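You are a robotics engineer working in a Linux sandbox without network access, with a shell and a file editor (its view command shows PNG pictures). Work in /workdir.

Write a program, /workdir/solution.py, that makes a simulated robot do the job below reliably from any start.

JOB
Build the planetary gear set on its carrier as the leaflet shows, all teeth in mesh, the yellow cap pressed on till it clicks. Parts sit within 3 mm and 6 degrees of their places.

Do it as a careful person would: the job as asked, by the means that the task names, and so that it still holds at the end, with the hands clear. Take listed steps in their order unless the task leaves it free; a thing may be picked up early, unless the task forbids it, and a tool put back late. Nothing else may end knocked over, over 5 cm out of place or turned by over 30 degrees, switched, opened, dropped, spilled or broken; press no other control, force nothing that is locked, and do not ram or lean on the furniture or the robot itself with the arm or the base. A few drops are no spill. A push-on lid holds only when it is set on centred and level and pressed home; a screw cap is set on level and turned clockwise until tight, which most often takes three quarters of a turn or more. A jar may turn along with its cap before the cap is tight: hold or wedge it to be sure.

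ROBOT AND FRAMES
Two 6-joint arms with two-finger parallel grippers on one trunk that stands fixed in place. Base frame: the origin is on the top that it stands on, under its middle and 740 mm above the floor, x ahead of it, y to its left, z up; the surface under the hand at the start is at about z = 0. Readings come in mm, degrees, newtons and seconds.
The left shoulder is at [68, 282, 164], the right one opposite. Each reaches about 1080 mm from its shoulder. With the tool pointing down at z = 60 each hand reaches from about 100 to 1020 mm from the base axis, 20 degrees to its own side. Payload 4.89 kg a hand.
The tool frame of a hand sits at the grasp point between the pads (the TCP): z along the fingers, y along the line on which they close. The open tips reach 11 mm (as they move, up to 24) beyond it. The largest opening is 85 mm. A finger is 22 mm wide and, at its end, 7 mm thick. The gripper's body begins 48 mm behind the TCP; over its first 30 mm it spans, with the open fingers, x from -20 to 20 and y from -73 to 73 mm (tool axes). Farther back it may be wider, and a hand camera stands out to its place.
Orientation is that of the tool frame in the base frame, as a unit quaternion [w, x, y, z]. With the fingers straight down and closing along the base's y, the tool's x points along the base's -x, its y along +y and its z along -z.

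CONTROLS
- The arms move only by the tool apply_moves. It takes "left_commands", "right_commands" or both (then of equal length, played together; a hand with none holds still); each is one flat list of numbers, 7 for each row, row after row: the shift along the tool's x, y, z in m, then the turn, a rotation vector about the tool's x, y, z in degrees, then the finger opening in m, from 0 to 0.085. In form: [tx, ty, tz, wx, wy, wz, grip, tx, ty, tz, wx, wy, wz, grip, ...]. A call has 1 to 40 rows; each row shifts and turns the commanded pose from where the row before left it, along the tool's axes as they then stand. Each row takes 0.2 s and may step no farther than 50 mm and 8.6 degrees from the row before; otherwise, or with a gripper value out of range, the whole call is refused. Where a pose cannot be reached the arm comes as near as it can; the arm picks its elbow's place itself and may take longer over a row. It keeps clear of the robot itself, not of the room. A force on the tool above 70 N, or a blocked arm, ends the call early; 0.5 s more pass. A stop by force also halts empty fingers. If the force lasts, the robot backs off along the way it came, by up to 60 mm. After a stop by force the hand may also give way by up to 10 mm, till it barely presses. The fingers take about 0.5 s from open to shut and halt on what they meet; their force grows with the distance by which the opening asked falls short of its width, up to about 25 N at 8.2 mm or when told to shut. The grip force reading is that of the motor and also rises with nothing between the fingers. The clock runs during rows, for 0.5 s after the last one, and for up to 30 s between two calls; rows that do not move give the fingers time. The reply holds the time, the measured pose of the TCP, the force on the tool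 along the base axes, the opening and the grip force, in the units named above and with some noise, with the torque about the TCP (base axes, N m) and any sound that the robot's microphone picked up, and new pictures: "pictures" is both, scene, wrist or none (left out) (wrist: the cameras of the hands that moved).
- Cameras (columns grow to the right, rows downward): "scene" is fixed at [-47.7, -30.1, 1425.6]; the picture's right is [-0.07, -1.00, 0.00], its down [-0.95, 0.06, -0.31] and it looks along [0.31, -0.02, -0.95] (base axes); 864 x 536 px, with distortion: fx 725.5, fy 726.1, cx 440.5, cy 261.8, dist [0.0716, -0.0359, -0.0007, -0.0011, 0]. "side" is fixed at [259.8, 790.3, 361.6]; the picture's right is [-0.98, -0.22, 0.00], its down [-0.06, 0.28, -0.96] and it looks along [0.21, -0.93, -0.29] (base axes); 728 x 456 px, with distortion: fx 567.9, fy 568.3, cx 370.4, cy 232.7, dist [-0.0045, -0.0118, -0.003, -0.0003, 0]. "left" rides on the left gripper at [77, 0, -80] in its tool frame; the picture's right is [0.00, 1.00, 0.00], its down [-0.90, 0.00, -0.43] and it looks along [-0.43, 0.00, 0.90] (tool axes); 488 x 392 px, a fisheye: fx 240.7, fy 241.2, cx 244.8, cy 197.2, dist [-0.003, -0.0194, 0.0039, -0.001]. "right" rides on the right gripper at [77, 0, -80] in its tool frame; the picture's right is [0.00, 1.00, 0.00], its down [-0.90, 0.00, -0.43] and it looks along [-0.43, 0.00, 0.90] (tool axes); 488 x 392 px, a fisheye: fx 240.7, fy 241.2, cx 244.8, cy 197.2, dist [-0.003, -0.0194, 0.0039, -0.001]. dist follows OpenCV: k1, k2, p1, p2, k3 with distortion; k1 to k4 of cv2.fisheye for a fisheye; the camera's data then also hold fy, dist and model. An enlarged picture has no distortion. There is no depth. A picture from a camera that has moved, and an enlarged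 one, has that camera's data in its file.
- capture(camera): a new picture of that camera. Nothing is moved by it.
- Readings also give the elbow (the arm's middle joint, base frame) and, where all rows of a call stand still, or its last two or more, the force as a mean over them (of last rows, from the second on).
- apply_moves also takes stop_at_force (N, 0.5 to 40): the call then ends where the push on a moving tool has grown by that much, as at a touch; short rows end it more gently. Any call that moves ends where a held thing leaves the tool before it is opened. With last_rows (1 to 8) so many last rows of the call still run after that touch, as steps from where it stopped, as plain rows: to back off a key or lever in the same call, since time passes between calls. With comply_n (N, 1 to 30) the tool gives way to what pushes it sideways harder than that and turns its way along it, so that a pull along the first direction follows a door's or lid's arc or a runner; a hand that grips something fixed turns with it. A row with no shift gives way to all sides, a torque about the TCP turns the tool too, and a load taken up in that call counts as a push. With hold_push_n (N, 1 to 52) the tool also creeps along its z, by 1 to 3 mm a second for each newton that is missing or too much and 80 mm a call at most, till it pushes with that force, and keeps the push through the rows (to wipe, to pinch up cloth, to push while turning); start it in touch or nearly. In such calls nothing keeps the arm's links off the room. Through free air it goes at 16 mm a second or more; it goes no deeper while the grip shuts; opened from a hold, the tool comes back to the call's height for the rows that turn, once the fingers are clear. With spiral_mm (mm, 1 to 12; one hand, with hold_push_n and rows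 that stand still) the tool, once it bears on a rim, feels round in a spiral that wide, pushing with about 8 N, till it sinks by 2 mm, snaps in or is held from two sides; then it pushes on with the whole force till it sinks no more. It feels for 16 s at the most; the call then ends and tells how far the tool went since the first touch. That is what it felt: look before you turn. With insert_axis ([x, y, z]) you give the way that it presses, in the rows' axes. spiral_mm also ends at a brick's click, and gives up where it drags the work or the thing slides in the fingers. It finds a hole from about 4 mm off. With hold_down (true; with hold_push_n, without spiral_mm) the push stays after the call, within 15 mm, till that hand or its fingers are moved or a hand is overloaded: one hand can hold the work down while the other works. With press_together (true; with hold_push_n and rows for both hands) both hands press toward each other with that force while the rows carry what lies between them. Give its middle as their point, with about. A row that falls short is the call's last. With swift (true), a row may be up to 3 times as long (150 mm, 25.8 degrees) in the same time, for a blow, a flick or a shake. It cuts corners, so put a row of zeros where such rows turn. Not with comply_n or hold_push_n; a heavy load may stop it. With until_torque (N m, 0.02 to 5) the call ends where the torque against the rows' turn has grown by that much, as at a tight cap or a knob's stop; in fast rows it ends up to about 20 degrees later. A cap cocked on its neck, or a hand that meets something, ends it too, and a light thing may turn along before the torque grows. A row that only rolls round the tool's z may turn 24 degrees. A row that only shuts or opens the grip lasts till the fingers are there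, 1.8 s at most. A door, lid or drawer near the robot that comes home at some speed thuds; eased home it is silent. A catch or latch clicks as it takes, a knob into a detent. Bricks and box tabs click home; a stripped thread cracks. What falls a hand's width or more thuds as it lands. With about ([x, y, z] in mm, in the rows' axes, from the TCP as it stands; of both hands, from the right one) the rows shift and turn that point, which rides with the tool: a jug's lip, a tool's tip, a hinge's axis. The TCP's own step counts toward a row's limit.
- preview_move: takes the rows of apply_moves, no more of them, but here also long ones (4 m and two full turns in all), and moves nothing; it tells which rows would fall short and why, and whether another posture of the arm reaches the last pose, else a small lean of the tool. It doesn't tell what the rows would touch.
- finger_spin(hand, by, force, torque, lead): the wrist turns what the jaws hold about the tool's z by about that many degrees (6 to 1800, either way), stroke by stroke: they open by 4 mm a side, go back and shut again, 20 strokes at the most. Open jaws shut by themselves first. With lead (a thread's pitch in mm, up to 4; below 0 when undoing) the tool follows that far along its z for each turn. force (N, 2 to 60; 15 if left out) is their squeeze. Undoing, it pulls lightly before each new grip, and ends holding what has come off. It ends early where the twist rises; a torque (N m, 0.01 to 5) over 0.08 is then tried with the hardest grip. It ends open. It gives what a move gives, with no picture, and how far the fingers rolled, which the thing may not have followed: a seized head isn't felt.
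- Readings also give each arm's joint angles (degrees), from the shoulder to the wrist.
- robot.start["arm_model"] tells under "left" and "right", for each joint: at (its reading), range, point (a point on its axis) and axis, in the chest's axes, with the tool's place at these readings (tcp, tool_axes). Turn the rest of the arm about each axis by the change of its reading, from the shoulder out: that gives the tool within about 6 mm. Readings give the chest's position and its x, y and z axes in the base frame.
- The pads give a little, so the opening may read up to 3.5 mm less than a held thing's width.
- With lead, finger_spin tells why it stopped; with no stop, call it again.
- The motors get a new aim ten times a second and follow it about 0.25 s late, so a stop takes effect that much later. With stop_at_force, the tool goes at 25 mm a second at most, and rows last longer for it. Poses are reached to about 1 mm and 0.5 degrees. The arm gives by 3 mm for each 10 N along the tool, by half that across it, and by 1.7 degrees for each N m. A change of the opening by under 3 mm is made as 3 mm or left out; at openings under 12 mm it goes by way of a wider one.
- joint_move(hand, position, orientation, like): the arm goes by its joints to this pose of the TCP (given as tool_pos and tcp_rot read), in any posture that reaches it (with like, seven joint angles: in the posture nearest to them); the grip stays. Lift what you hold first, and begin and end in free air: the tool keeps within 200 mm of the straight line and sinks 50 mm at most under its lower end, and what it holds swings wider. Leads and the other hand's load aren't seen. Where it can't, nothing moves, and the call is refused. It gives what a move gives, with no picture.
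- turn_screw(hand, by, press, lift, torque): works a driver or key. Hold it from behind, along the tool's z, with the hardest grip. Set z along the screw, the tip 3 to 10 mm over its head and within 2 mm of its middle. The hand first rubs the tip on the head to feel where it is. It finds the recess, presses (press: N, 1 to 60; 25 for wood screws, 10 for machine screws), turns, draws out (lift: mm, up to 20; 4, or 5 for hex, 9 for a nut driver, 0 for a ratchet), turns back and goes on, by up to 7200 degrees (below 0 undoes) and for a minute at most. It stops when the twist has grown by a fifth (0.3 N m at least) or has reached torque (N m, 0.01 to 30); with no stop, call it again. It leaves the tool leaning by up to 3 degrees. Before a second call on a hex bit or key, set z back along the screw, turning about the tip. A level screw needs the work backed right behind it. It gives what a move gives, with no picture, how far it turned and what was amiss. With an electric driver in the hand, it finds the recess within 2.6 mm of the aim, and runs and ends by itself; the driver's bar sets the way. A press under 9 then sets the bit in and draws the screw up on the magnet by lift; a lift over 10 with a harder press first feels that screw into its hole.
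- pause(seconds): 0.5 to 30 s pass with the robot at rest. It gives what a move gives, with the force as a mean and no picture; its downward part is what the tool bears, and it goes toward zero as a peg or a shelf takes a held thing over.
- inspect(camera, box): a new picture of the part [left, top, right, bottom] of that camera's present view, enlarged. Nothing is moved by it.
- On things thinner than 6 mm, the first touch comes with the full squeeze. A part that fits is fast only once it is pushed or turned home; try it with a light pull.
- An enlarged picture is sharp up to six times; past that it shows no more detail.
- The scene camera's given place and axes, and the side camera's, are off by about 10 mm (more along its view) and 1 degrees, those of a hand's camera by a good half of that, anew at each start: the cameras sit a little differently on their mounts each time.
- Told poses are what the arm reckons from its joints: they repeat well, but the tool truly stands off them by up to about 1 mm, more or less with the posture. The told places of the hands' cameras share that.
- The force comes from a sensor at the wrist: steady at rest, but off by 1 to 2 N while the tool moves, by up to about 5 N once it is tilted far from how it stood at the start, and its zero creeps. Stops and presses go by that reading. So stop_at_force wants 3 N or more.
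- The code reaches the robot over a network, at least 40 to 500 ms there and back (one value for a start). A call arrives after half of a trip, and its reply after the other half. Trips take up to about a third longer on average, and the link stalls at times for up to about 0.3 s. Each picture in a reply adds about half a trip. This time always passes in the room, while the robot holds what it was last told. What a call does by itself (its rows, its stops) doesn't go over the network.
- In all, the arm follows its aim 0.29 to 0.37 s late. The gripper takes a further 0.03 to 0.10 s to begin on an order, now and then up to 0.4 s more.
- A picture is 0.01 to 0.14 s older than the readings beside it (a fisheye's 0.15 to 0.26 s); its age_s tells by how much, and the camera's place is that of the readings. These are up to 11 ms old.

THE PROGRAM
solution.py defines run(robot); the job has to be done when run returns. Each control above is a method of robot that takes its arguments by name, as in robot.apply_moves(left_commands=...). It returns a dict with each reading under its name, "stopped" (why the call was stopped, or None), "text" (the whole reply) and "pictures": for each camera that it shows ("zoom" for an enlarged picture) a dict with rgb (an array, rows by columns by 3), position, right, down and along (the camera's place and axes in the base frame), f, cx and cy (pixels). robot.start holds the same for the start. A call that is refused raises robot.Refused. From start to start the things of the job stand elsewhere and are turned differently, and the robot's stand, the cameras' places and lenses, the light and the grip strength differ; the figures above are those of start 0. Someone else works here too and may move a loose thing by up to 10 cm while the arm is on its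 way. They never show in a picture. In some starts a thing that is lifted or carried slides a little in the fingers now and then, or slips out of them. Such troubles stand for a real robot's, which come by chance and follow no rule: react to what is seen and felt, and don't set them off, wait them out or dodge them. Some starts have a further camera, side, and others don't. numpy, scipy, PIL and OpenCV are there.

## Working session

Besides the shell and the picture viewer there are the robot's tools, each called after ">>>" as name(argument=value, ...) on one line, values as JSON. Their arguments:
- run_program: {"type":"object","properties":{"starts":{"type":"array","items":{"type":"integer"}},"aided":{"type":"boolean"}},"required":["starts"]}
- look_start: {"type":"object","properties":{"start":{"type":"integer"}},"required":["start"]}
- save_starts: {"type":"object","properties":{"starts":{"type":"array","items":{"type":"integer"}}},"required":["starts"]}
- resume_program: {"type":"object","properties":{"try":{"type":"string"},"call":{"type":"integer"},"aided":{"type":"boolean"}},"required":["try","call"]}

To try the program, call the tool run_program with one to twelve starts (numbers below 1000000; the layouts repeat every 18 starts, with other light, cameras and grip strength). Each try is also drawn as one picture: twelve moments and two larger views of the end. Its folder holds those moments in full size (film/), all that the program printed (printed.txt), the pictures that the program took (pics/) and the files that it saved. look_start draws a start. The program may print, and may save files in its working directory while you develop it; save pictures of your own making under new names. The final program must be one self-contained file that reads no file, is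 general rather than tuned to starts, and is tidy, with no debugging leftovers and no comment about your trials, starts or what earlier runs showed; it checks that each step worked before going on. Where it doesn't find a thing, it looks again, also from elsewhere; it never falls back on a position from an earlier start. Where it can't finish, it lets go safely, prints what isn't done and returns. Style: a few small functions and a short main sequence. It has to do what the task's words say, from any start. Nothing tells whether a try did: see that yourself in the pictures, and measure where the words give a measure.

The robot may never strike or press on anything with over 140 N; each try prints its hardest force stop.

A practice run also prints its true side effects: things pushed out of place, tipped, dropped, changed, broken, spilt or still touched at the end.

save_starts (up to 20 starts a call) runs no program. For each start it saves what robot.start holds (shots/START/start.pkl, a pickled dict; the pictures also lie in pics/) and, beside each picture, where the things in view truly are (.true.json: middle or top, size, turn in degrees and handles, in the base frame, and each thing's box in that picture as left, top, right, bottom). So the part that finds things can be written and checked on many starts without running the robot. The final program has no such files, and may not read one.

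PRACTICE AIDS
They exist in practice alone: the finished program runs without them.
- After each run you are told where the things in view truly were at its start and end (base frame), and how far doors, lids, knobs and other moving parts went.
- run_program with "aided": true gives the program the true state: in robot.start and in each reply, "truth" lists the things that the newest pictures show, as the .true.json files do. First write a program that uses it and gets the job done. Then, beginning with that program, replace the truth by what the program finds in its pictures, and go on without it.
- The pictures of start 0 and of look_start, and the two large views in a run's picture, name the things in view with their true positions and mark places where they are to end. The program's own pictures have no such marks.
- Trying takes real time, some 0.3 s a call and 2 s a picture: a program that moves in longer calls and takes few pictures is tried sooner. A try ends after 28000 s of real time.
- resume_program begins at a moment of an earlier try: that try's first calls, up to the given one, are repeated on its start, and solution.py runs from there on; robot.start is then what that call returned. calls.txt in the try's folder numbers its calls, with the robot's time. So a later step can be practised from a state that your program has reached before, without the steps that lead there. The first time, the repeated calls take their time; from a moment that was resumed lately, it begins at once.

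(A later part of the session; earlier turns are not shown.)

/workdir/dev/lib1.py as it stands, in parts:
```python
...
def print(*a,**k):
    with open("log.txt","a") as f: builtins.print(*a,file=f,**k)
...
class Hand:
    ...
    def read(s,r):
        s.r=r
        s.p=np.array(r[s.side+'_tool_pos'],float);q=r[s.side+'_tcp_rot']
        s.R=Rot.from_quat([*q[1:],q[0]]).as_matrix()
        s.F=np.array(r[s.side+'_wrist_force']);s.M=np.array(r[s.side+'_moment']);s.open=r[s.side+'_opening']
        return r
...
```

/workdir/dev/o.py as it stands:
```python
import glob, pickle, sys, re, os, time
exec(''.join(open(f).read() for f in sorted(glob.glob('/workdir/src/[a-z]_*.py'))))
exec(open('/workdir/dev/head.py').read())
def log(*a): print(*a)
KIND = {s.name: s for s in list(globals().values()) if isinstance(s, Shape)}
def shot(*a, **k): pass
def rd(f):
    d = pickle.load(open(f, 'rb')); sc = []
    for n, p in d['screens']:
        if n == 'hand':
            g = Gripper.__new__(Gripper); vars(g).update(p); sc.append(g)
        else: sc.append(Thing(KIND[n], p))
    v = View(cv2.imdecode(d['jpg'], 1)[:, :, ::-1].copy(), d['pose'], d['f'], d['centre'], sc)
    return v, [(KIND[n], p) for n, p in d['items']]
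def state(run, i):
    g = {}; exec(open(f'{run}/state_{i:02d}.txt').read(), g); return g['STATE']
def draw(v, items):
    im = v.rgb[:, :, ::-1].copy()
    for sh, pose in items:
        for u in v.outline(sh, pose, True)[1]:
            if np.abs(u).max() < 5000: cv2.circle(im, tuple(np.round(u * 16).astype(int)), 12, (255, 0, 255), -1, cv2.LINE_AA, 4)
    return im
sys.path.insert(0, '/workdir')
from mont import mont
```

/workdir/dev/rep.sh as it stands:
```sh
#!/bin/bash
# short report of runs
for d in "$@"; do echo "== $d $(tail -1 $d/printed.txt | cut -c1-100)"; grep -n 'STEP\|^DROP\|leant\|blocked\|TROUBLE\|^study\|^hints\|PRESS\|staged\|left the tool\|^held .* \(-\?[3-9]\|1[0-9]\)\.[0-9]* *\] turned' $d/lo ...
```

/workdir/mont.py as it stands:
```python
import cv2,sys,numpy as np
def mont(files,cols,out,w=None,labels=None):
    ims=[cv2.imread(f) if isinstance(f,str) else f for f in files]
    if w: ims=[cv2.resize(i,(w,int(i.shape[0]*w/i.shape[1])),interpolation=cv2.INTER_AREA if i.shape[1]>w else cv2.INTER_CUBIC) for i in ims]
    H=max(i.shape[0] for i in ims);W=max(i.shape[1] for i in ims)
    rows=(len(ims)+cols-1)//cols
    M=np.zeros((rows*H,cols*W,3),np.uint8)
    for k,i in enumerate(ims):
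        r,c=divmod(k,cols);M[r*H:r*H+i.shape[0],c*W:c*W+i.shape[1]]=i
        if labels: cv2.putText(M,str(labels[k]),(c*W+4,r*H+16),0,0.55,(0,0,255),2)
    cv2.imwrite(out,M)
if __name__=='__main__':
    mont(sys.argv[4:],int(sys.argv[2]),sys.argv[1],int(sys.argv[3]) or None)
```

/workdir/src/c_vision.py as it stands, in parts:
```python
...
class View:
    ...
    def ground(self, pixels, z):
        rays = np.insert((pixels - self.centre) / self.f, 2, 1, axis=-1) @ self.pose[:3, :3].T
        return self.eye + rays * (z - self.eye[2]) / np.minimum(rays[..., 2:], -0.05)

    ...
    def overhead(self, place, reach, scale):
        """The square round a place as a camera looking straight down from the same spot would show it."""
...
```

>>> run_program(starts=[2,4,15], aided=true)

```text
start 2: the program ran to its end; ended at 732 s after 362 calls; force stops 0; side effects: none; picture: runs/018_start2/film.png
truly, at the start (base frame, mm): planet pin middle [427.0, 346.0, 26.0], turned -90.0 degrees; flanged bush middle [463.0, 235.0, 24.0], turned -77.0 degrees; planet gear middle [207.0, -117.0, 11.0], turned 66.0 degrees; planet pin middle [427.0, 292.0, 26.0], turned -90.0 degrees; flanged bush middle [333.0, 408.0, 9.0], turned 4.0 degrees; planet gear middle [302.0, -232.0, 11.0], turned -160.0 degrees; planet pin middle [427.0, 238.0, 26.0], turned -90.0 degrees; flanged bush middle [505.0, 390.0, 12.0], turned 94.0 degrees; planet gear middle [506.0, -9.0, 11.0], turned 150.0 degrees; planet pin middle [427.0, 184.0, 26.0], turned -90.0 degrees; flanged bush middle [239.0, -18.0, 12.0], turned 132.0 degrees; planet gear middle [614.0, -241.0, 11.0], turned -158.0 degrees; ring gear middle [302.0, -434.0, 9.0], turned 174.0 degrees; sun gear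 middle [449.0, 402.0, 36.0], turned -35.0 degrees; carrier plate middle [470.0, -190.0, 13.0], turned -90.0 degrees; ball bearing middle [524.0, 90.0, 5.0], turned -164.0 degrees
truly, at the end (base frame, mm): planet pin middle [403.0, -130.0, 5.0], turned 29.0 degrees; flanged bush middle [463.0, 235.0, 24.0], turned -77.0 degrees; planet gear middle [207.0, -117.0, 11.0], turned 66.0 degrees; planet pin middle [345.0, 0.0, 46.0], turned -120.0 degrees; flanged bush middle [333.0, 408.0, 9.0], turned 4.0 degrees; planet gear middle [302.0, -232.0, 11.0], turned -160.0 degrees; planet pin middle [385.0, 41.0, 46.0], turned -104.0 degrees; flanged bush middle [505.0, 390.0, 12.0], turned 94.0 degrees; planet gear middle [506.0, -9.0, 11.0], turned 150.0 degrees; planet pin middle [425.0, 1.0, 46.0], turned -104.0 degrees; flanged bush middle [239.0, -18.0, 12.0], turned 132.0 degrees; planet gear middle [614.0, -241.0, 11.0], turned -158.0 degrees; ring gear middle [302.0, -434.0, 9.0], turned 174.0 degrees; sun gear middle [449.0, 402.0, 36.0], turned -35.0 degrees; carrier plate middle [470.0, -190.0, 13.0], turned -90.0 degrees; ball bearing middle [524.0, 90.0, 5.0], turned -164.0 degrees
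Not done: could not fit the pin. Still to be fitted: pin, bush, bush, bush, bush, ring gear, planet gear, planet gear, planet gear, planet gear, sun gear, carrier plate, bearing, cap.

start 4: the program ran to its end; ended at 2695 s after 1230 calls; force stops 0; side effects: none; picture: runs/018_start4/film.png
truly, at the start (base frame, mm): planet pin middle [427.0, 346.0, 26.0], turned -90.0 degrees; flanged bush middle [300.0, 268.0, 24.0], turned 119.0 degrees; planet gear middle [253.0, -37.0, 11.0], turned -105.0 degrees; planet pin middle [427.0, 292.0, 26.0], turned -90.0 degrees; flanged bush middle [396.0, 137.0, 12.0], turned -99.0 degrees; planet gear middle [276.0, -155.0, 11.0], turned 134.0 degrees; planet pin middle [427.0, 238.0, 26.0], turned -90.0 degrees; flanged bush middle [250.0, 297.0, 12.0], turned 52.0 degrees; planet gear middle [147.0, 34.0, 11.0], turned -50.0 degrees; planet pin middle [427.0, 184.0, 26.0], turned -90.0 degrees; flanged bush middle [494.0, 49.0, 12.0], turned 143.0 degrees; planet gear middle [140.0, -216.0, 11.0], turned 162.0 degrees; ring gear middle [231.0, -369.0, 9.0], turned 104.0 degrees; sun gear middle [552.0, 296.0, 18.0], turned 108.0 degrees; carrier plate middle [470.0, -190.0, 13.0], turned -90.0 degrees; ball bearing middle [549.0, -14.0, 5.0], turned -86.0 degrees
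truly, at the end (base frame, mm): planet pin middle [385.0, -40.0, 46.0], turned -137.0 degrees; flanged bush middle [345.0, 1.0, 46.0], turned 99.0 degrees; planet gear middle [425.0, 0.0, 48.0], turned -126.0 degrees; planet pin middle [345.0, 1.0, 46.0], turned -121.0 degrees; flanged bush middle [386.0, 41.0, 46.0], turned -120.0 degrees; planet gear middle [386.0, 40.0, 48.0], turned 140.0 degrees; planet pin middle [386.0, 40.0, 46.0], turned -103.0 degrees; flanged bush middle [385.0, -40.0, 46.0], turned 18.0 degrees; planet gear middle [345.0, 1.0, 48.0], turned -38.0 degrees; planet pin middle [425.0, 0.0, 46.0], turned -105.0 degrees; flanged bush middle [425.0, 0.0, 46.0], turned 124.0 degrees; planet gear middle [384.0, -40.0, 48.0], turned 144.0 degrees; ring gear middle [386.0, 1.0, 39.0], turned 118.0 degrees; sun gear middle [384.0, -2.0, 67.0], turned -159.0 degrees; carrier plate middle [470.0, -190.0, 13.0], turned -90.0 degrees; ball bearing middle [549.0, -14.0, 5.0], turned -86.0 degrees
Not done: a hand was held up on its way. Still to be fitted: sun gear, carrier plate, bearing, cap.

start 15: the program ran to its end; ended at 811 s after 395 calls; force stops 0; side effects: none; picture: runs/018_start15/film.png
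truly, at the start (base frame, mm): planet pin middle [427.0, 346.0, 26.0], turned -90.0 degrees; flanged bush middle [489.0, 371.0, 9.0], turned -87.0 degrees; planet gear middle [319.0, -264.0, 11.0], turned -59.0 degrees; planet pin middle [427.0, 292.0, 26.0], turned -90.0 degrees; flanged bush middle [358.0, 258.0, 24.0], turned -90.0 degrees; planet gear middle [195.0, 77.0, 11.0], turned 109.0 degrees; planet pin middle [427.0, 238.0, 26.0], turned -90.0 degrees; flanged bush middle [250.0, 182.0, 12.0], turned 134.0 degrees; planet gear middle [288.0, -130.0, 11.0], turned -92.0 degrees; planet pin middle [427.0, 184.0, 26.0], turned -90.0 degrees; flanged bush middle [337.0, 128.0, 12.0], turned 19.0 degrees; planet gear middle [365.0, -135.0, 11.0], turned 0.0 degrees; ring gear middle [259.0, -413.0, 9.0], turned 154.0 degrees; sun gear middle [269.0, 94.0, 36.0], turned 81.0 degrees; carrier plate middle [470.0, -190.0, 13.0], turned -90.0 degrees; ball bearing middle [533.0, 70.0, 5.0], turned 45.0 degrees
truly, at the end (base frame, mm): planet pin middle [444.0, 344.0, 17.0], turned -96.0 degrees; flanged bush middle [489.0, 371.0, 9.0], turned -87.0 degrees; planet gear middle [319.0, -264.0, 11.0], turned -59.0 degrees; planet pin middle [345.0, 0.0, 46.0], turned -135.0 degrees; flanged bush middle [358.0, 258.0, 24.0], turned -90.0 degrees; planet gear middle [195.0, 77.0, 11.0], turned 109.0 degrees; planet pin middle [385.0, 40.0, 46.0], turned -104.0 degrees; flanged bush middle [250.0, 182.0, 12.0], turned 134.0 degrees; planet gear middle [288.0, -130.0, 11.0], turned -92.0 degrees; planet pin middle [425.0, 0.0, 46.0], turned -105.0 degrees; flanged bush middle [337.0, 128.0, 12.0], turned 19.0 degrees; planet gear middle [365.0, -135.0, 11.0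], turned 0.0 degrees; ring gear middle [259.0, -413.0, 9.0], turned 154.0 degrees; sun gear middle [269.0, 94.0, 36.0], turned 81.0 degrees; carrier plate middle [470.0, -190.0, 13.0], turned -90.0 degrees; ball bearing middle [533.0, 70.0, 5.0], turned 45.0 degrees
Not done: could not fit the pin. Still to be fitted: pin, bush, bush, bush, bush, ring gear, planet gear, planet gear, planet gear, planet gear, sun gear, carrier plate, bearing, cap.
```

```bash
cd /workdir && N=30 dev/rep.sh runs/018_start2 runs/018_start15; N=60 dev/rep.sh runs/018_start4
```

```text
== runs/018_start2 Not done: could not fit the pin. Still to be fitted: pin, bush, bush, bush, bush, ring gear, planet 
  s 74:hints [('0.62', ([333., 407., 12.])), ('0.61', ([334., 407., 12.])), ('0.28', ([334., 416., 12.]))]
  s 77:study bush [332.77 406.85 12. ] 0.68 [333.89 395.55 11.22] tilt 100.4 yaw 89.7
  s3 178:held 0.50 moved [ 1.9 0.23 10.45] turned [ 0.46 19.05 -0.9 ]
  s3 183: l t335 [385.2 -38.9 111. ] open 0.0 26.7 stopped in row 8 (left hand): the held thing left the tool; the commanded pose is now the measured one 
  s3 184:TROUBLE a hand was held up on its way [386.07 -39.56 54.87]
  s3 196:TROUBLE the pin is not in its place [386.05 -39.56 77.87]
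  s3 200:hints [('0.74', ([381., -1., 57.])), ('0.65', ([381., -33., 57.])), ('0.64', ([385., 0., 23.])), ('0.64', ([384., -37., 23.])), ('0.52', ([328., -55., 23.]))]
  s3 204:study pin [381.26 -0.55 57. ] 0.57 [393.38 20.99 4.09] tilt 30.1 yaw 100.7
  s3 207:TROUBLE found no way to take the pin [390.65 32.2 23.99]
  s3 210:hints [('0.53', ([329., 63., 30.])), ('0.53', ([328., 63., 23.])), ('0.53', ([381., 13., 57.])), ('0.53', ([435., 63., 30.])), ('0.52', ([437., 63., 23.]))]
  s3 213:study pin [329.07 63.46 30. ] 0.47 [322.57 62.41 -0.2 ] tilt 5.8 yaw 0.0
  s3 218:study pin [380.94 13.12 57. ] 0.58 [402.38 45.19 -1.39] tilt 18.5 yaw -166.1
  s3 223:study pin [434.76 62.82 30. ] 0.49 [449.47 62.52 -2.14] tilt 8.8 yaw 154.2
  s3 228:study pin [417.07 164.64 35. ] 0.49 [428.63 184.2 8.51] tilt 9.7 yaw -154.6
  s3 234:study pin [381.52 -21.33 57. ] 0.57 [402.4 -29.14 -1.37] tilt 28.6 yaw -141.6
  s3 237:TROUBLE found no way to take the pin [392.74 -34.42 18.83]
  s3 240:hints [('0.54', ([380., -13., 57.])), ('0.54', ([435., -64., 30.])), ('0.53', ([437., -64., 23.])), ('0.45', ([381., -45., 57.])), ('0.44', ([384., -42., 23.]))]
  s3 243:study pin [380.36 -13.47 57. ] 0.57 [404.31 -35.62 -0.89] tilt 28.3 yaw -161.7
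  s3 248:study pin [434.79 -64.47 30. ] 0.54 [452.77 -25.2 1.89] tilt 86.3 yaw -93.4
  s3 253:study pin [380.94 -45.48 57. ] 0.60 [402.17 -23.89 -0.22] tilt 33.3 yaw -139.6
  s3 258:study pin [328.42 -63.83 30. ] 0.49 [322.31 -62.19 4.84] tilt 16.7 yaw 166.4
  s3 263:study pin [ 396.27 -115.15 12. ] 0.44 [ 391.18 -109.44 4.06] tilt 90.0 yaw -59.9
  s3 266:TROUBLE found no way to take the pin [392.79 -32.36 19. ]
  s3 269:hints [('0.39', ([381., -13., 57.])), ('0.39', ([435., -64., 30.])), ('0.38', ([437., -64., 23.])), ('0.32', ([504., -27., 23.])), ('0.32', ([490., 1., 23.]))]
  s3 272:study pin [381.32 -13.47 57. ] 0.57 [403.16 -49.02 -0.07] tilt 30.0 yaw 158.7
  s3 277:study pin [435.06 -64.03 30. ] 0.55 [452.02 -25.08 3.95] tilt 86.0 yaw -93.8
  s3 282:study pin [503.68 -27.49 23. ] 0.29 [510.73 -30.05 -0.07] tilt 34.4 yaw 159.6
  s3 288:study pin [489.8 0.93 23. ] 0.22 [496.74 -23.22 1.65] tilt 35.4 yaw 139.4
  s3 294:study pin [328.67 43.01 30. ] 0.52 [322.61 65.95 -1. ] tilt 13.8 yaw -102.8
  s3 297:TROUBLE found no way to take the pin [450.58 -47.98 5.54]
== runs/018_start15 Not done: could not fit the pin. Still to be fitted: pin, bush, bush, bush, bush, ring gear, planet 
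  s3 163: l t316 [425. 321.7 141.6] open 0.0 15.1 stopped in row 3 (left hand): the held thing left the tool; the commanded pose is now the measured one 
  s3 164:TROUBLE a hand was held up on its way [424.53 321.98 94.33]
  s3 168:TROUBLE the pin is not in its place [424.52 321.93 117.33]
  s3 171:hints [('0.69', ([418., 299., 35.])), ('0.60', ([366., 345., 35.])), ('0.55', ([309., 335., 35.])), ('0.42', ([418., 253., 35.])), ('0.41', ([365., 299., 35.]))]
  s3 174:study pin [418.11 299.35 35. ] 0.49 [427.04 292.45 10.02] tilt 12.5 yaw 154.3
  s3 179:study pin [365.69 344.82 35. ] 0.36 [364.98 347.28 10.32] tilt 9.2 yaw 154.6
  s3 184:study pin [309.49 334.72 35. ] 0.36 [298.07 334. 7.52] tilt 8.5 yaw 154.3
  s3 189:study pin [418.11 253.25 35. ] 0.49 [426.98 236.21 6.96] tilt 22.6 yaw 109.8
  s3 194:study pin [365.06 299.35 35. ] 0.36 [351.54 261.82 16.82] tilt 15.6 yaw 51.9
  s3 204:TROUBLE the pin is not where it was [418.1 295.39 32.6 ]
  s3 207:hints [('0.49', ([417., 295., 35.])), ('0.41', ([365., 342., 35.])), ('0.41', ([309., 330., 35.])), ('0.37', ([417., 204., 35.])), ('0.36', ([365., 295., 35.]))]
  s3 210:study pin [417.23 295.14 35. ] 0.51 [427.22 292.14 9.53] tilt 13.0 yaw 154.4
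  s3 215:study pin [364.83 341.86 35. ] 0.33 [364.72 347.68 11.42] tilt 9.0 yaw -154.7
  s3 220:study pin [308.64 330.5 35. ] 0.35 [296.04 335.41 10.5 ] tilt 4.5 yaw -0.0
  s3 225:study pin [417.23 204.23 35. ] 0.50 [427.34 183.87 9.86] tilt 15.2 yaw 153.8
  s3 230:study pin [364.83 295.14 35. ] 0.36 [359.22 265.95 16.54] tilt 9.7 yaw 153.8
  s3 240:TROUBLE the pin is not where it was [419. 190.39 32.01]
  s3 243:hints [('0.50', ([418., 235., 35.])), ('0.50', ([418., 190., 35.])), ('0.47', ([386., 21., 23.])), ('0.43', ([430., -25., 23.])), ('0.41', ([430., -25., 23.]))]
  s3 246:study pin [418.19 234.72 35. ] 0.51 [427.33 237.62 7.92] tilt 12.3 yaw 154.4
  s3 251:study pin [418.19 189.9 35. ] 0.52 [427.49 182.59 6.17] tilt 13.2 yaw 154.0
  s3 256:study pin [386.42 20.92 23. ] 0.60 [382.89 16.94 29.55] tilt 29.9 yaw 81.1
  s3 259:TROUBLE found no way to take the pin [383.72 28.39 49.48]
  s3 262:hints [('0.53', ([326., 64., 30.])), ('0.53', ([325., 63., 23.])), ('0.47', ([382., 5., 23.])), ('0.42', ([415., 165., 35.])), ('0.42', ([433., 65., 30.]))]
  s3 265:study pin [326.2 63.61 30. ] 0.41 [321.27 61.54 3.81] tilt 9.4 yaw 153.6
  s3 270:study pin [382.25 4.71 23. ] 0.48 [415.21 33.59 2.83] tilt 37.9 yaw 161.2
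  s3 275:study pin [415.13 165.42 35. ] 0.49 [427.57 183.87 9.68] tilt 11.4 yaw 154.7
  s3 280:study pin [433.01 64.9 30. ] 0.48 [450.2 62.96 -3.13] tilt 12.5 yaw 154.3
  s3 286:study pin [378.78 -21.51 57. ] 0.61 [409.75 -39.6 -0.42] tilt 36.0 yaw -178.9
  s3 289:TROUBLE found no way to take the pin [396.25 -40.47 18.18]
  s3 292:hints [('0.55', ([381., -16., 57.])), ('0.54', ([437., -66., 23.])), ('0.53', ([435., -66., 30.])), ('0.51', ([427., -67., 57.])), ('0.49', ([381., -48., 57.]))]
== runs/018_start4 Not done: a hand was held up on its way. Still to be fitted: sun gear, carrier plate, bearing, cap.
  s 74:hints [('0.57', ([ 380., -387., 12.])), ('0.48', ([526., 305., 12.])), ('0.46', ([530., 285., 12.])), ('0.44', ([ 388., -393., 12.])), ('0.43', ([ 389., -305., 12.
  s 78:study sun gear [ 380.01 -387.15 12. ] 0.08 [ 360.74 -386.31 13.86] tilt 58.4 yaw -36.5
  s 84:study sun gear [525.67 304.9 12. ] 0.41 [517.23 293.55 28.93] tilt 109.0 yaw 17.1
  s 90:study sun gear [ 389.22 -304.88 12. ] 0.07 [ 392.21 -302.22 -1.08] tilt 21.2 yaw 83.6
  s 95:study sun gear [ 456.8 -353.64 12. ] 0.10 [ 467.44 -337.53 9.56] tilt 44.6 yaw -108.6
  s 101:study sun gear [ 81.38 195.77 12. ] 0.01 [113.62 223.33 6.8 ] tilt 50.8 yaw -77.2
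  s4 231:held 0.82 moved [-0.49 0.14 14.65] turned [ 0.37 -3.9 0.22]
  s13 579:PLAN sun gear [517.23 293.55 28.93] tilt 109.0 yaw 17.1 | left [570.93 302.31 30.93] tilt 23.2 yaw 7.1 staged
  s13 595:TROUBLE the sun gear slipped out of the fingers [515.79 123.76 45.36]
  s13 599:TROUBLE the sun gear is not in its place [532.63 94.8 33.61]
  s13 602:hints [('0.43', ([537., 116., 12.])), ('0.35', ([ 580., -119., 12.])), ('0.24', ([434., 21., 94.])), ('0.22', ([434., 22., 94.])), ('0.20', ([522., 117., 35.]))
  s13 605:study sun gear [537.28 115.54 12. ] 0.40 [518.51 123.06 29.6 ] tilt 109.4 yaw -74.4
  s13 611:study sun gear [ 579.51 -118.65 12. ] 0.08 [ 611.39 -135.95 63.78] tilt 155.6 yaw 98.4
  s13 617:study sun gear [434.35 21.16 93.5 ] 0.16 [369.95 40.32 99.67] tilt 130.9 yaw -2.7
  s13 623:study sun gear [435.54 53.15 12. ] 0.24 [382.01 47.44 23.3 ] tilt 100.0 yaw 16.0
  s13 629:study sun gear [390.43 140.49 12. ] 0.12 [368.7 183.95 -0.71] tilt 16.0 yaw -145.5
  s13 681:TROUBLE the sun gear is not in its place [383.73 -0.59 62.79]
  s13 684:hints [('0.20', ([ 438., -164., 12.])), ('0.18', ([292., 141., 12.])), ('0.18', ([390., 140., 12.])), ('0.17', ([373., 212., 12.])), ('0.15', ([439., 142., 12.]
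  s13 687:study sun gear [383.73 -0.59 46. ] 0.31 [364.58 -26.11 2.13] tilt 29.1 yaw 139.2
  s13 692:study sun gear [ 437.54 -163.67 12. ] 0.15 [ 470.47 -146.13 1.45] tilt 19.1 yaw -144.3
  s13 698:study sun gear [291.58 140.74 12. ] 0.10 [257.14 174.08 28.78] tilt 110.6 yaw -10.7
  s13 703:study sun gear [389.53 139.78 12. ] 0.08 [364.78 189.5 57.57] tilt 128.8 yaw -46.8
  s13 708:study sun gear [373.2 211.81 12. ] 0.08 [371.72 168.39 19.98] tilt 60.4 yaw 97.7
  s13 728:hints [('0.38', ([ 377., -387., 12.])), ('0.36', ([399., -30., 35.])), ('0.33', ([402., 34., 36.])), ('0.32', ([565., 695., 12.])), ('0.31', ([ 387., -393., 12.
  s13 731:study sun gear [ 377.04 -387.45 12. ] 0.08 [ 363.07 -387.91 8.51] tilt 52.3 yaw -29.5
  s13 736:study sun gear [398.92 -30.11 35.5 ] 0.35 [406.11 -13.17 2.54] tilt 29.5 yaw -141.4
  s13 742:study sun gear [402.04 33.62 35.5 ] 0.24 [356.67 50.48 0.36] tilt 27.1 yaw -30.9
  s13 748:study sun gear [564.89 695.29 12. ] 0.04 [579.4 707.22 63.67] tilt 154.9 yaw -28.0
  s13 754:study sun gear [ 388.59 -304.98 12. ] 0.06 [ 374.08 -321.76 6.27] tilt 29.5 yaw -78.6
  s13 758:TROUBLE found no way to take the sun gear [394.98 -26.65 33.44]
  s13 761:hints [('0.16', ([433., 141., 12.])), ('0.14', ([390., 140., 12.])), ('0.13', ([300., 140., 12.])), ('0.12', ([ 438., -164., 12.])), ('0.12', ([471., -27., 12.]
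  s13 764:study sun gear [394.98 -26.65 71. ] 0.27 [424.88 1.13 66.28] tilt 161.2 yaw -115.1
  s13 770:study sun gear [432.65 140.59 12. ] 0.06 [459.11 159.19 -0.82] tilt 22.3 yaw 103.2
  s13 775:study sun gear [390.39 139.63 12. ] 0.10 [341.37 181.97 21.45] tilt 97.0 yaw -12.9
  s13 780:study sun gear [300.11 139.63 12. ] 0.09 [259.05 173.38 34.9 ] tilt 114.7 yaw -18.6
  s13 786:study sun gear [ 438.41 -163.85 12. ] 0.15 [ 470.77 -145.87 2.21] tilt 19.2 yaw -144.9
  s13 807:hints [('0.32', ([332., 14., 84.])), ('0.32', ([330., 15., 86.])), ('0.30', ([ 456., -354., 12.])), ('0.29', ([359., -49., 94.])), ('0.29', ([ 458., -343., 12.]
  s13 811:study sun gear [332.23 13.69 83.5 ] 0.15 [325.83 6.37 47.05] tilt 32.6 yaw 3.7
  s13 817:study sun gear [ 456.22 -353.52 12. ] 0.08 [ 468.17 -352.79 10.8 ] tilt 51.3 yaw 106.1
  s13 822:study sun gear [358.54 -49.23 94.5 ] 0.16 [331.17 7.35 82.84] tilt 127.4 yaw -79.8
  s13 827:study sun gear [422.55 -18.91 93.5 ] 0.28 [421.51 2.75 71.68] tilt 162.0 yaw -64.9
  s13 832:study sun gear [324.82 -14.39 94.5 ] 0.15 [324.58 7.89 54.28] tilt 24.7 yaw -58.4
  s13 836:TROUBLE found no way to take the sun gear [424.73 -7.75 37.92]
  s13 839:hints [('0.19', ([480., 10., 12.])), ('0.18', ([324., 141., 12.])), ('0.13', ([420., -81., 12.])), ('0.12', ([ 497., -158., 12.])), ('0.10', ([365., 239., 12.])
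  s13 843:study sun gear [480.06 9.58 12. ] 0.12 [535.76 -20.75 56.26] tilt 139.7 yaw 124.9
  s13 849:study sun gear [323.52 141.15 12. ] 0.10 [365.08 185.55 0.85] tilt 13.6 yaw -160.2
  s13 855:study sun gear [424.73 -7.75 70. ] 0.26 [417.25 4.39 61.61] tilt 147.6 yaw -16.7
  s13 860:study sun gear [419.56 -80.69 12. ] 0.20 [379.94 -43.62 29.92] tilt 100.5 yaw -15.2
  s13 865:study sun gear [ 497.35 -158.49 12. ] 0.14 [ 474.85 -149.31 1.96] tilt 19.4 yaw -115.9
  s13 886:hints [('0.27', ([ 378., -387., 12.])), ('0.27', ([ 83., 199., 12.])), ('0.25', ([361., 51., 94.])), ('0.25', ([361., 51., 94.])), ('0.25', ([ 86., -198., 12.])
  s13 889:study sun gear [ 377.5 -387.23 12. ] 0.09 [ 363.3 -388.02 8.41] tilt 52.9 yaw -30.0
  s13 895:study sun gear [ 83.05 198.74 12. ] 0.02 [127.93 210.48 2.14] tilt 26.5 yaw -169.1
  s13 900:study sun gear [360.77 51.26 94.5 ] 0.14 [382.18 40.6 53.03] tilt 16.5 yaw 47.2
  s13 906:study sun gear [ 85.99 -197.74 12. ] 0.01 [ 118.57 -189.19 7.13] tilt 36.2 yaw 178.7
  s13 912:study sun gear [353.81 17.48 94.5 ] 0.22 [314.45 7.95 2.98] tilt 27.9 yaw 6.2
  s13 916:TROUBLE found no way to take the sun gear [434.2 -4.28 31.65]
  s13 920:hints [('0.32', ([ 374., -271., 12.])), ('0.23', ([473., -30., 12.])), ('0.21', ([ 426., -226., 12.])), ('0.16', ([ 465., -129., 12.])), ('0.15', ([468., 36., 1
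  s13 924:study sun gear [ 374.42 -271.07 12. ] 0.11 [ 356.26 -305.51 22.7 ] tilt 83.9 yaw 32.4
  s13 929:study sun gear [473.27 -30.18 12. ] 0.16 [420.66 5.11 56.38] tilt 137.4 yaw -56.4
  s13 934:study sun gear [ 426.24 -225.97 12. ] 0.17 [ 471.8 -232.28 7.35] tilt 34.9 yaw 126.1
```

```bash
cd /workdir && cat > dev/p1.py <<'E'
exec(open('/workdir/dev/o.py').read())
def pairs(run):
    A=[rd(f)[0] for f in sorted(glob.glob(run+'/p*_sweep.pkl'))]
    for f in sorted(glob.glob(run+'/p*_search.pkl')):
        v=rd(f)[0]
        for k,a in enumerate(A):
            if norm(a.eye-v.eye)<6: yield k,a,v,f
if __name__=='__main__':
  for run in ('018_start2','018_start15','018_start4'):
    P=list(pairs('runs/'+run)); print(run,[(k,f[-15:-11]) for k,_,_,f in P][:30])
  ims=[]
  for run,ks in (('018_start4',(1,5)),('017_start2',(0,)),):
    P=list(pairs('runs/'+run))
    for k in ks:
        _,a,v,f=[p for p in P if p[0]==k][1 if run=='018_start4' else 0]
        pl=a.ground(np.array(a.rgb.shape[1::-1])/2,0); fa,fv=a.overhead(pl,240,1),v.overhead(pl,240,1)
        d=fv.tone-fa.tone; print(f,a.rgb.shape,a.eye-v.eye,np.median(d,axis=(0,1)),np.percentile(norm(d,axis=2),[50,90,99]))
        ims.append(np.hstack([fa.rgb,fv.rgb,np.clip(128+4*d,0,255).astype(np.uint8)])[:,:,::-1])
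  cv2.imwrite('v/a.png',np.vstack(ims))
E
python3 dev/p1.py
```

```text
018_start2 [(0, 'p009'), (1, 'p010'), (2, 'p011'), (3, 'p012'), (4, 'p013'), (5, 'p014'), (6, 'p015'), (7, 'p016')]
018_start15 []
018_start4 [(0, 'p009'), (1, 'p010'), (2, 'p011'), (3, 'p012'), (4, 'p013'), (5, 'p014'), (6, 'p015'), (7, 'p016'), (0, 'p126'), (1, 'p127'), (2, 'p128'), (3, 'p129'), (4, 'p130'), (5, 'p131'), (6, 'p132'), (7, 'p133'), (0, 'p155'), (1, 'p156'), (2, 'p157'), (3, 'p158'), (4, 'p159'), (5, 'p160'), (6, 'p161'), (7, 'p162'), (0, 'p184'), (1, 'p185'), (2, 'p186'), (3, 'p187'), (4, 'p188'), (5, 'p189')]
runs/018_start4/p127_search.pkl (488, 488, 3) [ 0.91 -0.76  1.06] [3.67 3.84 3.95] [  7.96  47.07 184.9 ]
runs/018_start4/p131_search.pkl (488, 488, 3) [-0.19  0.29 -0.1 ] [4.17 4.4  4.36] [  7.94  24.86 177.68]
runs/017_start2/p009_search.pkl (488, 488, 3) [0. 0. 0.] [0. 0. 0.] [0. 0. 0.]
```

View /workdir/v/a.png

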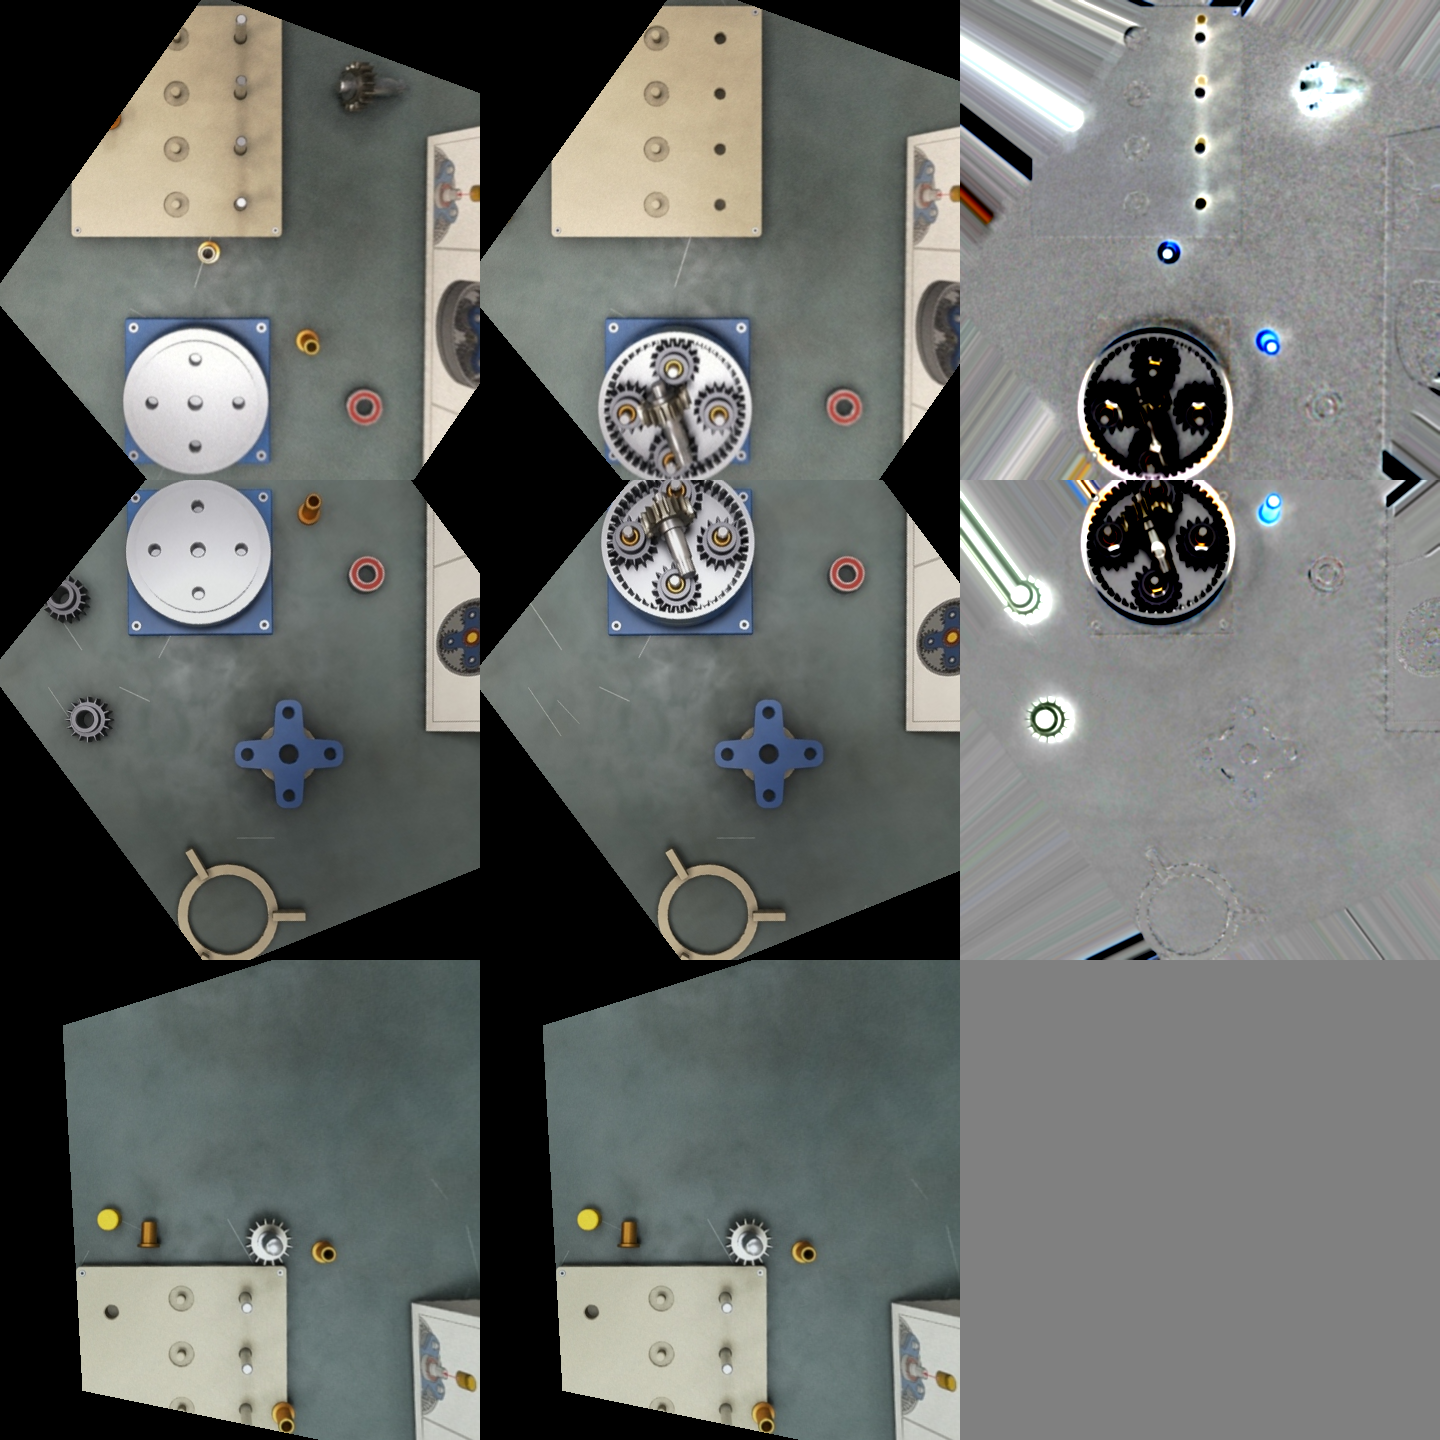

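```bash
cd /workdir && sed -n '579,598p;636,683p' runs/018_start4/log.txt | sed 's/  */ /g;s/miss.*F/F/' | grep -v 'phases' | cut -c1-170; sed -n '170,184p' runs/018_start2/log.txt | sed 's/  */ /g;s/miss.*F/F/'| cut -c1-170; sed -n '155,164p' runs/018_start15/log.txt | sed 's/  */ /g;s/miss.*F/F/'| cut -c1-170
```

```text
PLAN sun gear [517.23 293.55 28.93] tilt 109.0 yaw 17.1 | left [570.93 302.31 30.93] tilt 23.2 yaw 7.1 staged
 r t755 [ 459.4 -419.6 341.2] F [0.2 1. 0.6] M [-0.11, 0.06, 0.02] open 85.2 0.0 
 l t758 [614.4 329.3 150.9] F [ 0. -1.2 -1.8] M [0.1, 0.06, 0.01] open 85.2 0.0 
seen 0.51 [517.47 293.47 29.36] tilt 109.2 yaw 17.0
 shot p092_sun_gear [('sun gear', [552.0, 296.0, 18.0], 109)]
 l t761 [593.6 315.4 90.8] F [-1.8 -0.8 -2. ] M [0.03, -0.17, 0.07] open 85.2 0.1 
seen 0.50 [517.42 293.51 29.59] tilt 109.2 yaw 16.8
 shot p093_sun_gear [('sun gear', [552.0, 296.0, 18.0], 109)]
 l t764 [583.4 310.2 65.6] F [-0.4 -1.3 -1.4] M [0.13, 0.0, 0.0] open 24.8 0.1 
 l t766 [570.9 301.8 31.4] F [-0.3 -1.4 -1.8] M [0.13, 0.02, 0.02] open 24.8 0.0 
 l t768 [571. 301.8 31.5] F [-0.5 -1.6 -1.8] M [0.13, -0.02, 0.04] open 16.4 24.7 
 l t769 [570.7 301.7 51.9] F [-1.1 -0.4 -4.7] M [-0.02, -0.12, 0.05] open 16.4 25.2 
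 l t774 [541.2 79.4 57.2] F [-0.2 -1.8 -2.2] M [0.2, -0.08, 0.02] open 16.4 25.0 
held 0.53 moved [ 0.58 -0.11 0.77] turned [-0.09 -0.2 0.2 ]
 shot p094_held [('sun gear', [531.0, 96.0, 43.0], 109)]
 l t776 [543.2 77.1 47.3] F [-0.1 -4.7 22.5] M [0.38, 0.1, 0.04] open 0.0 14.8 
TROUBLE the sun gear slipped out of the fingers [515.79 123.76 45.36]
 l t779 [543.4 76.7 48.1] F [-0.5 -1.4 -0.1] M [0.19, -0.1, 0.0] open 24.8 0.1 
 l t781 [543.9 74.7 51.3] F [-0.5 -1.7 -0.1] M [0.22, -0.07, -0.01] open 24.8 0.1 
 l t782 [554. 59.4 97.7] F [ 0.3 -1.2 -0.3] M [0.17, 0.02, 0.05] open 24.8 0.0 
 r t865 [554. -46.5 100. ] F [-0.7 -0.2 -0.3] M [0.13, -0.07, -0.12] open 85.2 0.0 
seen 0.54 [519.08 123.36 29.23] tilt 109.1 yaw -74.0
 shot p106_sun_gear [('sun gear', [535.0, 92.0, 18.0], 109)]
 r t868 [548.7 8.4 65.3] F [-1.2 -0.4 -0.6] M [0.19, -0.12, -0.21] open 85.2 0.1 
seen 0.53 [518.88 123.58 28.86] tilt 108.9 yaw -73.7
 shot p107_sun_gear [('sun gear', [535.0, 92.0, 18.0], 109)]
 r t870 [544.5 38.6 44.3] F [-0.4 -0.4 -0.6] M [0.17, -0.08, -0.12] open 24.8 0.0 
 r t872 [542.2 62.5 28.6] F [-0.8 -0.5 -0.2] M [0.14, -0.08, -0.17] open 24.8 0.0 
 r t874 [542.2 62.5 28.6] F [-0.5 -0.8 -0.3] M [0.21, -0.07, -0.16] open 16.4 24.8 
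 r t875 [541.7 62.6 48.3] F [-1. -0.1 -3.4] M [0.14, -0.1, -0.18] open 16.4 25.0 
 r t885 [391.3 -19.5 159.8] F [-0.6 -0.2 -2.9] M [0.11, -0.08, -0.15] open 16.4 24.4 
 r t886 [386.3 -21.6 119.4] F [-1.1 0.2 -2.7] M [0.04, -0.12, -0.18] open 16.4 25.0 
held 0.14 moved [-0.04 0.14 0.13] turned [ 8.38 -0.12 5.25]
 shot p108_held [('sun gear', [384.0, 10.0, 97.0], 35)]
 r t888 [386.5 -21.9 112.7] F [-0.9 -0.8 -3. ] M [0.06, -0.1, -0.16] open 16.4 24.6 stopped in row 4 (right hand): the force on the tool changed by as much as was asked; 
 r t890 [386.5 -22.3 111.3] F [-0.8 -0.5 -3. ] M [0.02, -0.11, -0.17] open 16.4 24.5 stopped in row 3 (right hand): the force on the tool changed by as much as was asked;
held 0.05 moved [-0.63 0.05 -1.71] turned [1.65 8.24 0.79]
 shot p109_held [('sun gear', [384.0, 11.0, 90.0], 39)]
 height 26.0 [-0.5 -0.43]
 r t896 [386. -22.2 106.6] F [-1.3 -1.1 -0.8] M [0.07, -0.13, -0.23] open 16.4 24.9 
 r t898 [386.1 -22.5 104.7] F [-1.4 0. -3.1] M [0.11, -0.07, -0.15] open 16.4 24.6 stopped in row 3 (right hand): the force on the tool changed by as much as was asked; t
held 0.08 moved [11.22 -0.06 1.83] turned [ 6.08 20.51 2.79]
 shot p110_held [('sun gear', [382.0, 12.0, 87.0], 49)]
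 height 19.4 [-0.9 0.41]
 r t904 [386.5 -21.2 97.9] F [-2.2 -3. 0.7] M [0.2, -0.03, -0.08] open 16.8 24.7 
 r t905 [386.1 -21.6 96.2] F [-1.7 -1.3 -1.2] M [0.1, -0.03, -0.07] open 16.4 24.4 stopped in row 3 (right hand): the force on the tool changed by as much as was asked; t
held 0.07 moved [12.39 0.13 2.29] turned [8.02 5.61 4.69]
 shot p111_held [('sun gear', [381.0, 13.0, 82.0], 62)]
 height 10.8 [-0.3 0.12]
 r t914 [387. -21.5 92.4] F [-3.9 -3.8 2.6] M [0.23, 0.02, 0.02] open 16.4 24.5 
 r t916 [386. -22.4 88.9] F [-2.1 -0.8 -3.5] M [0.17, -0.06, -0.05] open 16.4 25.1 stopped in row 5 (right hand): the force on the tool changed by as much as was asked; t
held 0.11 moved [-0. 0.16 0.23] turned [-0.55 0.16 -0.52]
 shot p112_held [('planet pin', [387.0, 41.0, 47.0], 6), ('sun gear', [383.0, 9.0, 80.0], 72)]
 height 3.5 [-1.17 0.31]
 r t918 [386.1 -22.4 89. ] F [-0.9 -0.5 -1.1] M [0.26, -0.09, -0.16] open 24.8 0.0 
 r t919 [387.4 -35. 97.3] F [-0.6 0.3 -0.9] M [0.16, -0.06, -0.13] open 24.8 0.0 
 r t921 [391. -76.2 124.7] F [-0.7 0.2 -1. ] M [0.18, -0.06, -0.15] open 24.8 0.0 
 r t925 [383.8 7.4 169.7] F [ 0.5 -0.5 0. ] M [0.09, 0.1, 0.04] open 85.2 0.0 
 r t929 [391.6 3.2 169.8] F [0.1 0.1 0. ] M [-0.01, 0.05, 0.01] open 85.2 0.0 
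SEAT sun gear -0.00 [1.74 0.13 2.56] tilt 0.3 yaw 11.9
 shot p113_seat [('sun gear', [384.0, -2.0, 67.0], 91)]
 shot p114_seat [('sun gear', [384.0, -2.0, 67.0], 91)]
TROUBLE the sun gear is not in its place [383.73 -0.59 62.79]
 r t932 [404.4 24.9 219.3] F [-0.7 -0.3 0.3] M [0.07, -0.08, 0.02] open 85.2 0.0 
 shot p115_search [('sun gear', [384.0, -2.0, 67.0], 91)]
seen 0.74 [429.42 345.56 2.27] tilt 1.2 yaw -0.3
 shot p035_pin [('flanged bush', [333.0, 408.0, 9.0], 99)]
 l t316 [429.8 345.8 113.8] F [0.9 0.4 0.5] M [-0.06, 0.16, 0.01] open 17.5 0.0 
 l t318 [429.7 345.4 84.9] F [0.8 0. 1.2] M [0.01, 0.13, 0.01] open 17.5 0.0 
 l t321 [429.8 345.5 48.9] F [ 1.1 -0.1 0.6] M [0.01, 0.17, 0.01] open 17.5 0.0 
 l t323 [429.9 345.5 49.1] F [ 1. -0.1 0.4] M [0.01, 0.15, 0.0] open 10.0 33.1 
 l t324 [429.7 345.7 68.1] F [ 0.8 -0.4 -0.2] M [0.06, 0.14, -0.01] open 10.0 33.3 
 l t329 [387.6 -41.1 100.6] F [1.7 0.3 1.4] M [-0.06, 0.25, 0.01] open 9.5 32.9 
held 0.50 moved [ 1.9 0.23 10.45] turned [ 0.46 19.05 -0.9 ]
 shot p036_held [('flanged bush', [333.0, 408.0, 9.0], 99)]
 l t332 [381.1 -33. 110.1] F [ 0.8 -0.4 0.7] M [0.07, 0.16, -0.04] open 9.5 32.4 
held 0.51 moved [-4.7 -0.11 -1.01] turned [ -0.15 -21.52 -0.04]
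 shot p037_held [('planet pin', [385.0, -38.0, 82.0], 19), ('flanged bush', [333.0, 408.0, 9.0], 99)]
 l t335 [385.2 -38.9 111. ] F [0.9 0.7 0.4] M [-0.11, 0.16, 0.0] open 0.0 26.7 stopped in row 8 (left hand): the held thing left the tool; the commanded pose is now the m
TROUBLE a hand was held up on its way [386.07 -39.56 54.87]
 l t303 [426. 345.9 115.6] F [ 0.9 -0.3 -0.6] M [0.04, 0.15, -0.02] open 85.0 0.1 
seen 0.82 [426.41 345.83 3.62] tilt 0.1 yaw -0.1
 shot p025_pin [('flanged bush', [489.0, 371.0, 9.0], 99)]
 l t306 [425.9 345.8 116.2] F [ 0.7 -0.9 0. ] M [0.12, 0.11, -0.02] open 18.3 0.0 
 l t308 [426.3 346. 85.3] F [ 0.9 -0.2 -0.8] M [0.04, 0.15, 0.01] open 18.3 0.0 
 l t311 [427. 346. 50.9] F [0.2 0.4 0.4] M [-0.05, 0.03, 0.02] open 18.3 0.1 
 l t313 [427. 346. 51.] F [ 0.6 -0.1 0.3] M [0.01, 0.1, 0.02] open 10.1 20.7 
 l t314 [427. 346.1 71.1] F [ 0.1 0.1 -2.3] M [0.0, 0.03, -0.01] open 10.1 20.7 
 l t316 [425. 321.7 141.6] F [ 0.3 -0.3 -1.4] M [0.04, 0.05, 0.0] open 0.0 15.1 stopped in row 3 (left hand): the held thing left the tool; the commanded pose is now the 
TROUBLE a hand was held up on its way [424.53 321.98 94.33]
```

```bash
cd /workdir && python3 mont.py v/a.png 4 440 runs/018_start2/p036_held.jpg runs/018_start2/p037_held.jpg runs/018_start2/p032_held.jpg runs/018_start4/p094_held.jpg runs/018_start4/p108_held.jpg runs/018_start4/p110_held.jpg runs/018_start4/p113_seat.jpg runs/018_start4/p114_seat.jpg; grep -h '^held' runs/01[4-8]_*/log.txt | sed 's/[][]/ /g' | awk '($4*$4+$6*$6>4||$8*$8+$9*$9>16)' | sed 's/  */ /g' | tr '\n' ';'; grep -h '^held' runs/01[4-8]_*/log.txt | wc -l
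```

```text
held 0.86 moved -0.66 -0.04 2.78 turned -0.16 -3.16 -0.05 ;held 0.40 moved 0.47 -0.31 1.98 turned -1.33 0.17 -0.26 ;held 0.17 moved 0.15 0.06 12.36 turned 0.22 -8.25 0.25 ;held 0.39 moved -0.29 -0.18 10.76 turned -0.47 20.61 0.85 ;held 0.82 moved -0.1 -0.26 11.22 turned -0.46 0.1 0.03 ;held 0.43 moved 0.29 1.31 3.66 turned -2.68 0.95 0.24 ;held 0.39 moved -0.13 -0.26 4.12 turned -0.93 1.74 -0.11 ;held 0.50 moved -0.08 0.15 9.48 turned 0.4 0.65 -0.04 ;held 0.55 moved -0.3 0.37 4.56 turned 0.1 0.79 -0. ;held 0.23 moved 0.05 0.63 5.44 turned -7.25 -2.66 -0.98 ;held 0.44 moved -0.97 0.49 3.2 turned -0.76 0.2 0.33 ;held 0.48 moved -1.18 -0.12 1.88 turned -0.15 -6.85 -0.25 ;held 0.25 moved 1.98 0.05 -6.59 turned -0.07 19.88 0.09 ;held 0.61 moved -0.43 0.43 -1.67 turned 0.38 9.07 -1. ;held 0.40 moved -4.03 0.05 2.96 turned 0.05 -12.91 0.11 ;held 0.57 moved 3.99 -0.25 -1.94 turned -0.43 15.84 1.72 ;held 0.43 moved -4.03 0.04 2.46 turned 0.02 -15.08 0.19 ;held 0.31 moved -0.13 1.49 12.54 turned -10.28 0.08 -0.37 ;held 0.34 moved -0.69 1.49 15.8 turned -8.49 0.58 -0.16 ;held 0.35 moved -1.02 1.15 16.82 turned -8.07 -0.08 -0.16 ;held 0.48 moved 1.62 -0.72 -0.89 turned -1.43 5.32 -0.39 ;held 0.53 moved 1.73 -0.57 -1.88 turned -0.98 7.99 -0.44 ;held 0.51 moved -0.84 0.11 1.16 turned 0.23 4.43 0.54 ;held 0.26 moved -0.42 -1.01 10.46 turned -1.19 -0.22 -2.21 ;held 0.45 moved 0.09 0.06 2.09 turned 0.11 -0.41 -4.41 ;held 0.50 moved 1.9 0.23 10.45 turned 0.46 19.05 -0.9 ;held 0.51 moved -4.7 -0.11 -1.01 turned -0.15 -21.52 -0.04 ;held 0.82 moved -0.49 0.14 14.65 turned 0.37 -3.9 0.22 ;held 0.28 moved 0.27 -0.23 2.45 turned -3.38 0.34 1.05 ;held 0.14 moved -0.04 0.14 0.13 turned 8.38 -0.12 5.25 ;held 0.05 moved -0.63 0.05 -1.71 turned 1.65 8.24 0.79 ;held 0.08 moved 11.22 -0.06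 1.83 turned 6.08 20.51 2.79 ;held 0.07 moved 12.39 0.13 2.29 turned 8.02 5.61 4.69 ;231[ WARN:0@0.020] global loadsave.cpp:275 findDecoder imread_('runs/018_start2/p032_held.jpg'): can't open/read file: check file path/integrity
Traceback (most recent call last):
  File "/workdir/mont.py", line 13, in <module>
    mont(sys.argv[4:],int(sys.argv[2]),sys.argv[1],int(sys.argv[3]) or None)
    ~~~~^^^^^^^^^^^^^^^^^^^^^^^^^^^^^^^^^^^^^^^^^^^^^^^^^^^^^^^^^^^^^^^^^^^^
  File "/workdir/mont.py", line 4, in mont
    if w: ims=[cv2.resize(i,(w,int(i.shape[0]*w/i.shape[1])),interpolation=cv2.INTER_AREA if i.shape[1]>w else cv2.INTER_CUBIC) for i in ims]
                                   ^^^^^^^
AttributeError: 'NoneType' object has no attribute 'shape'
```

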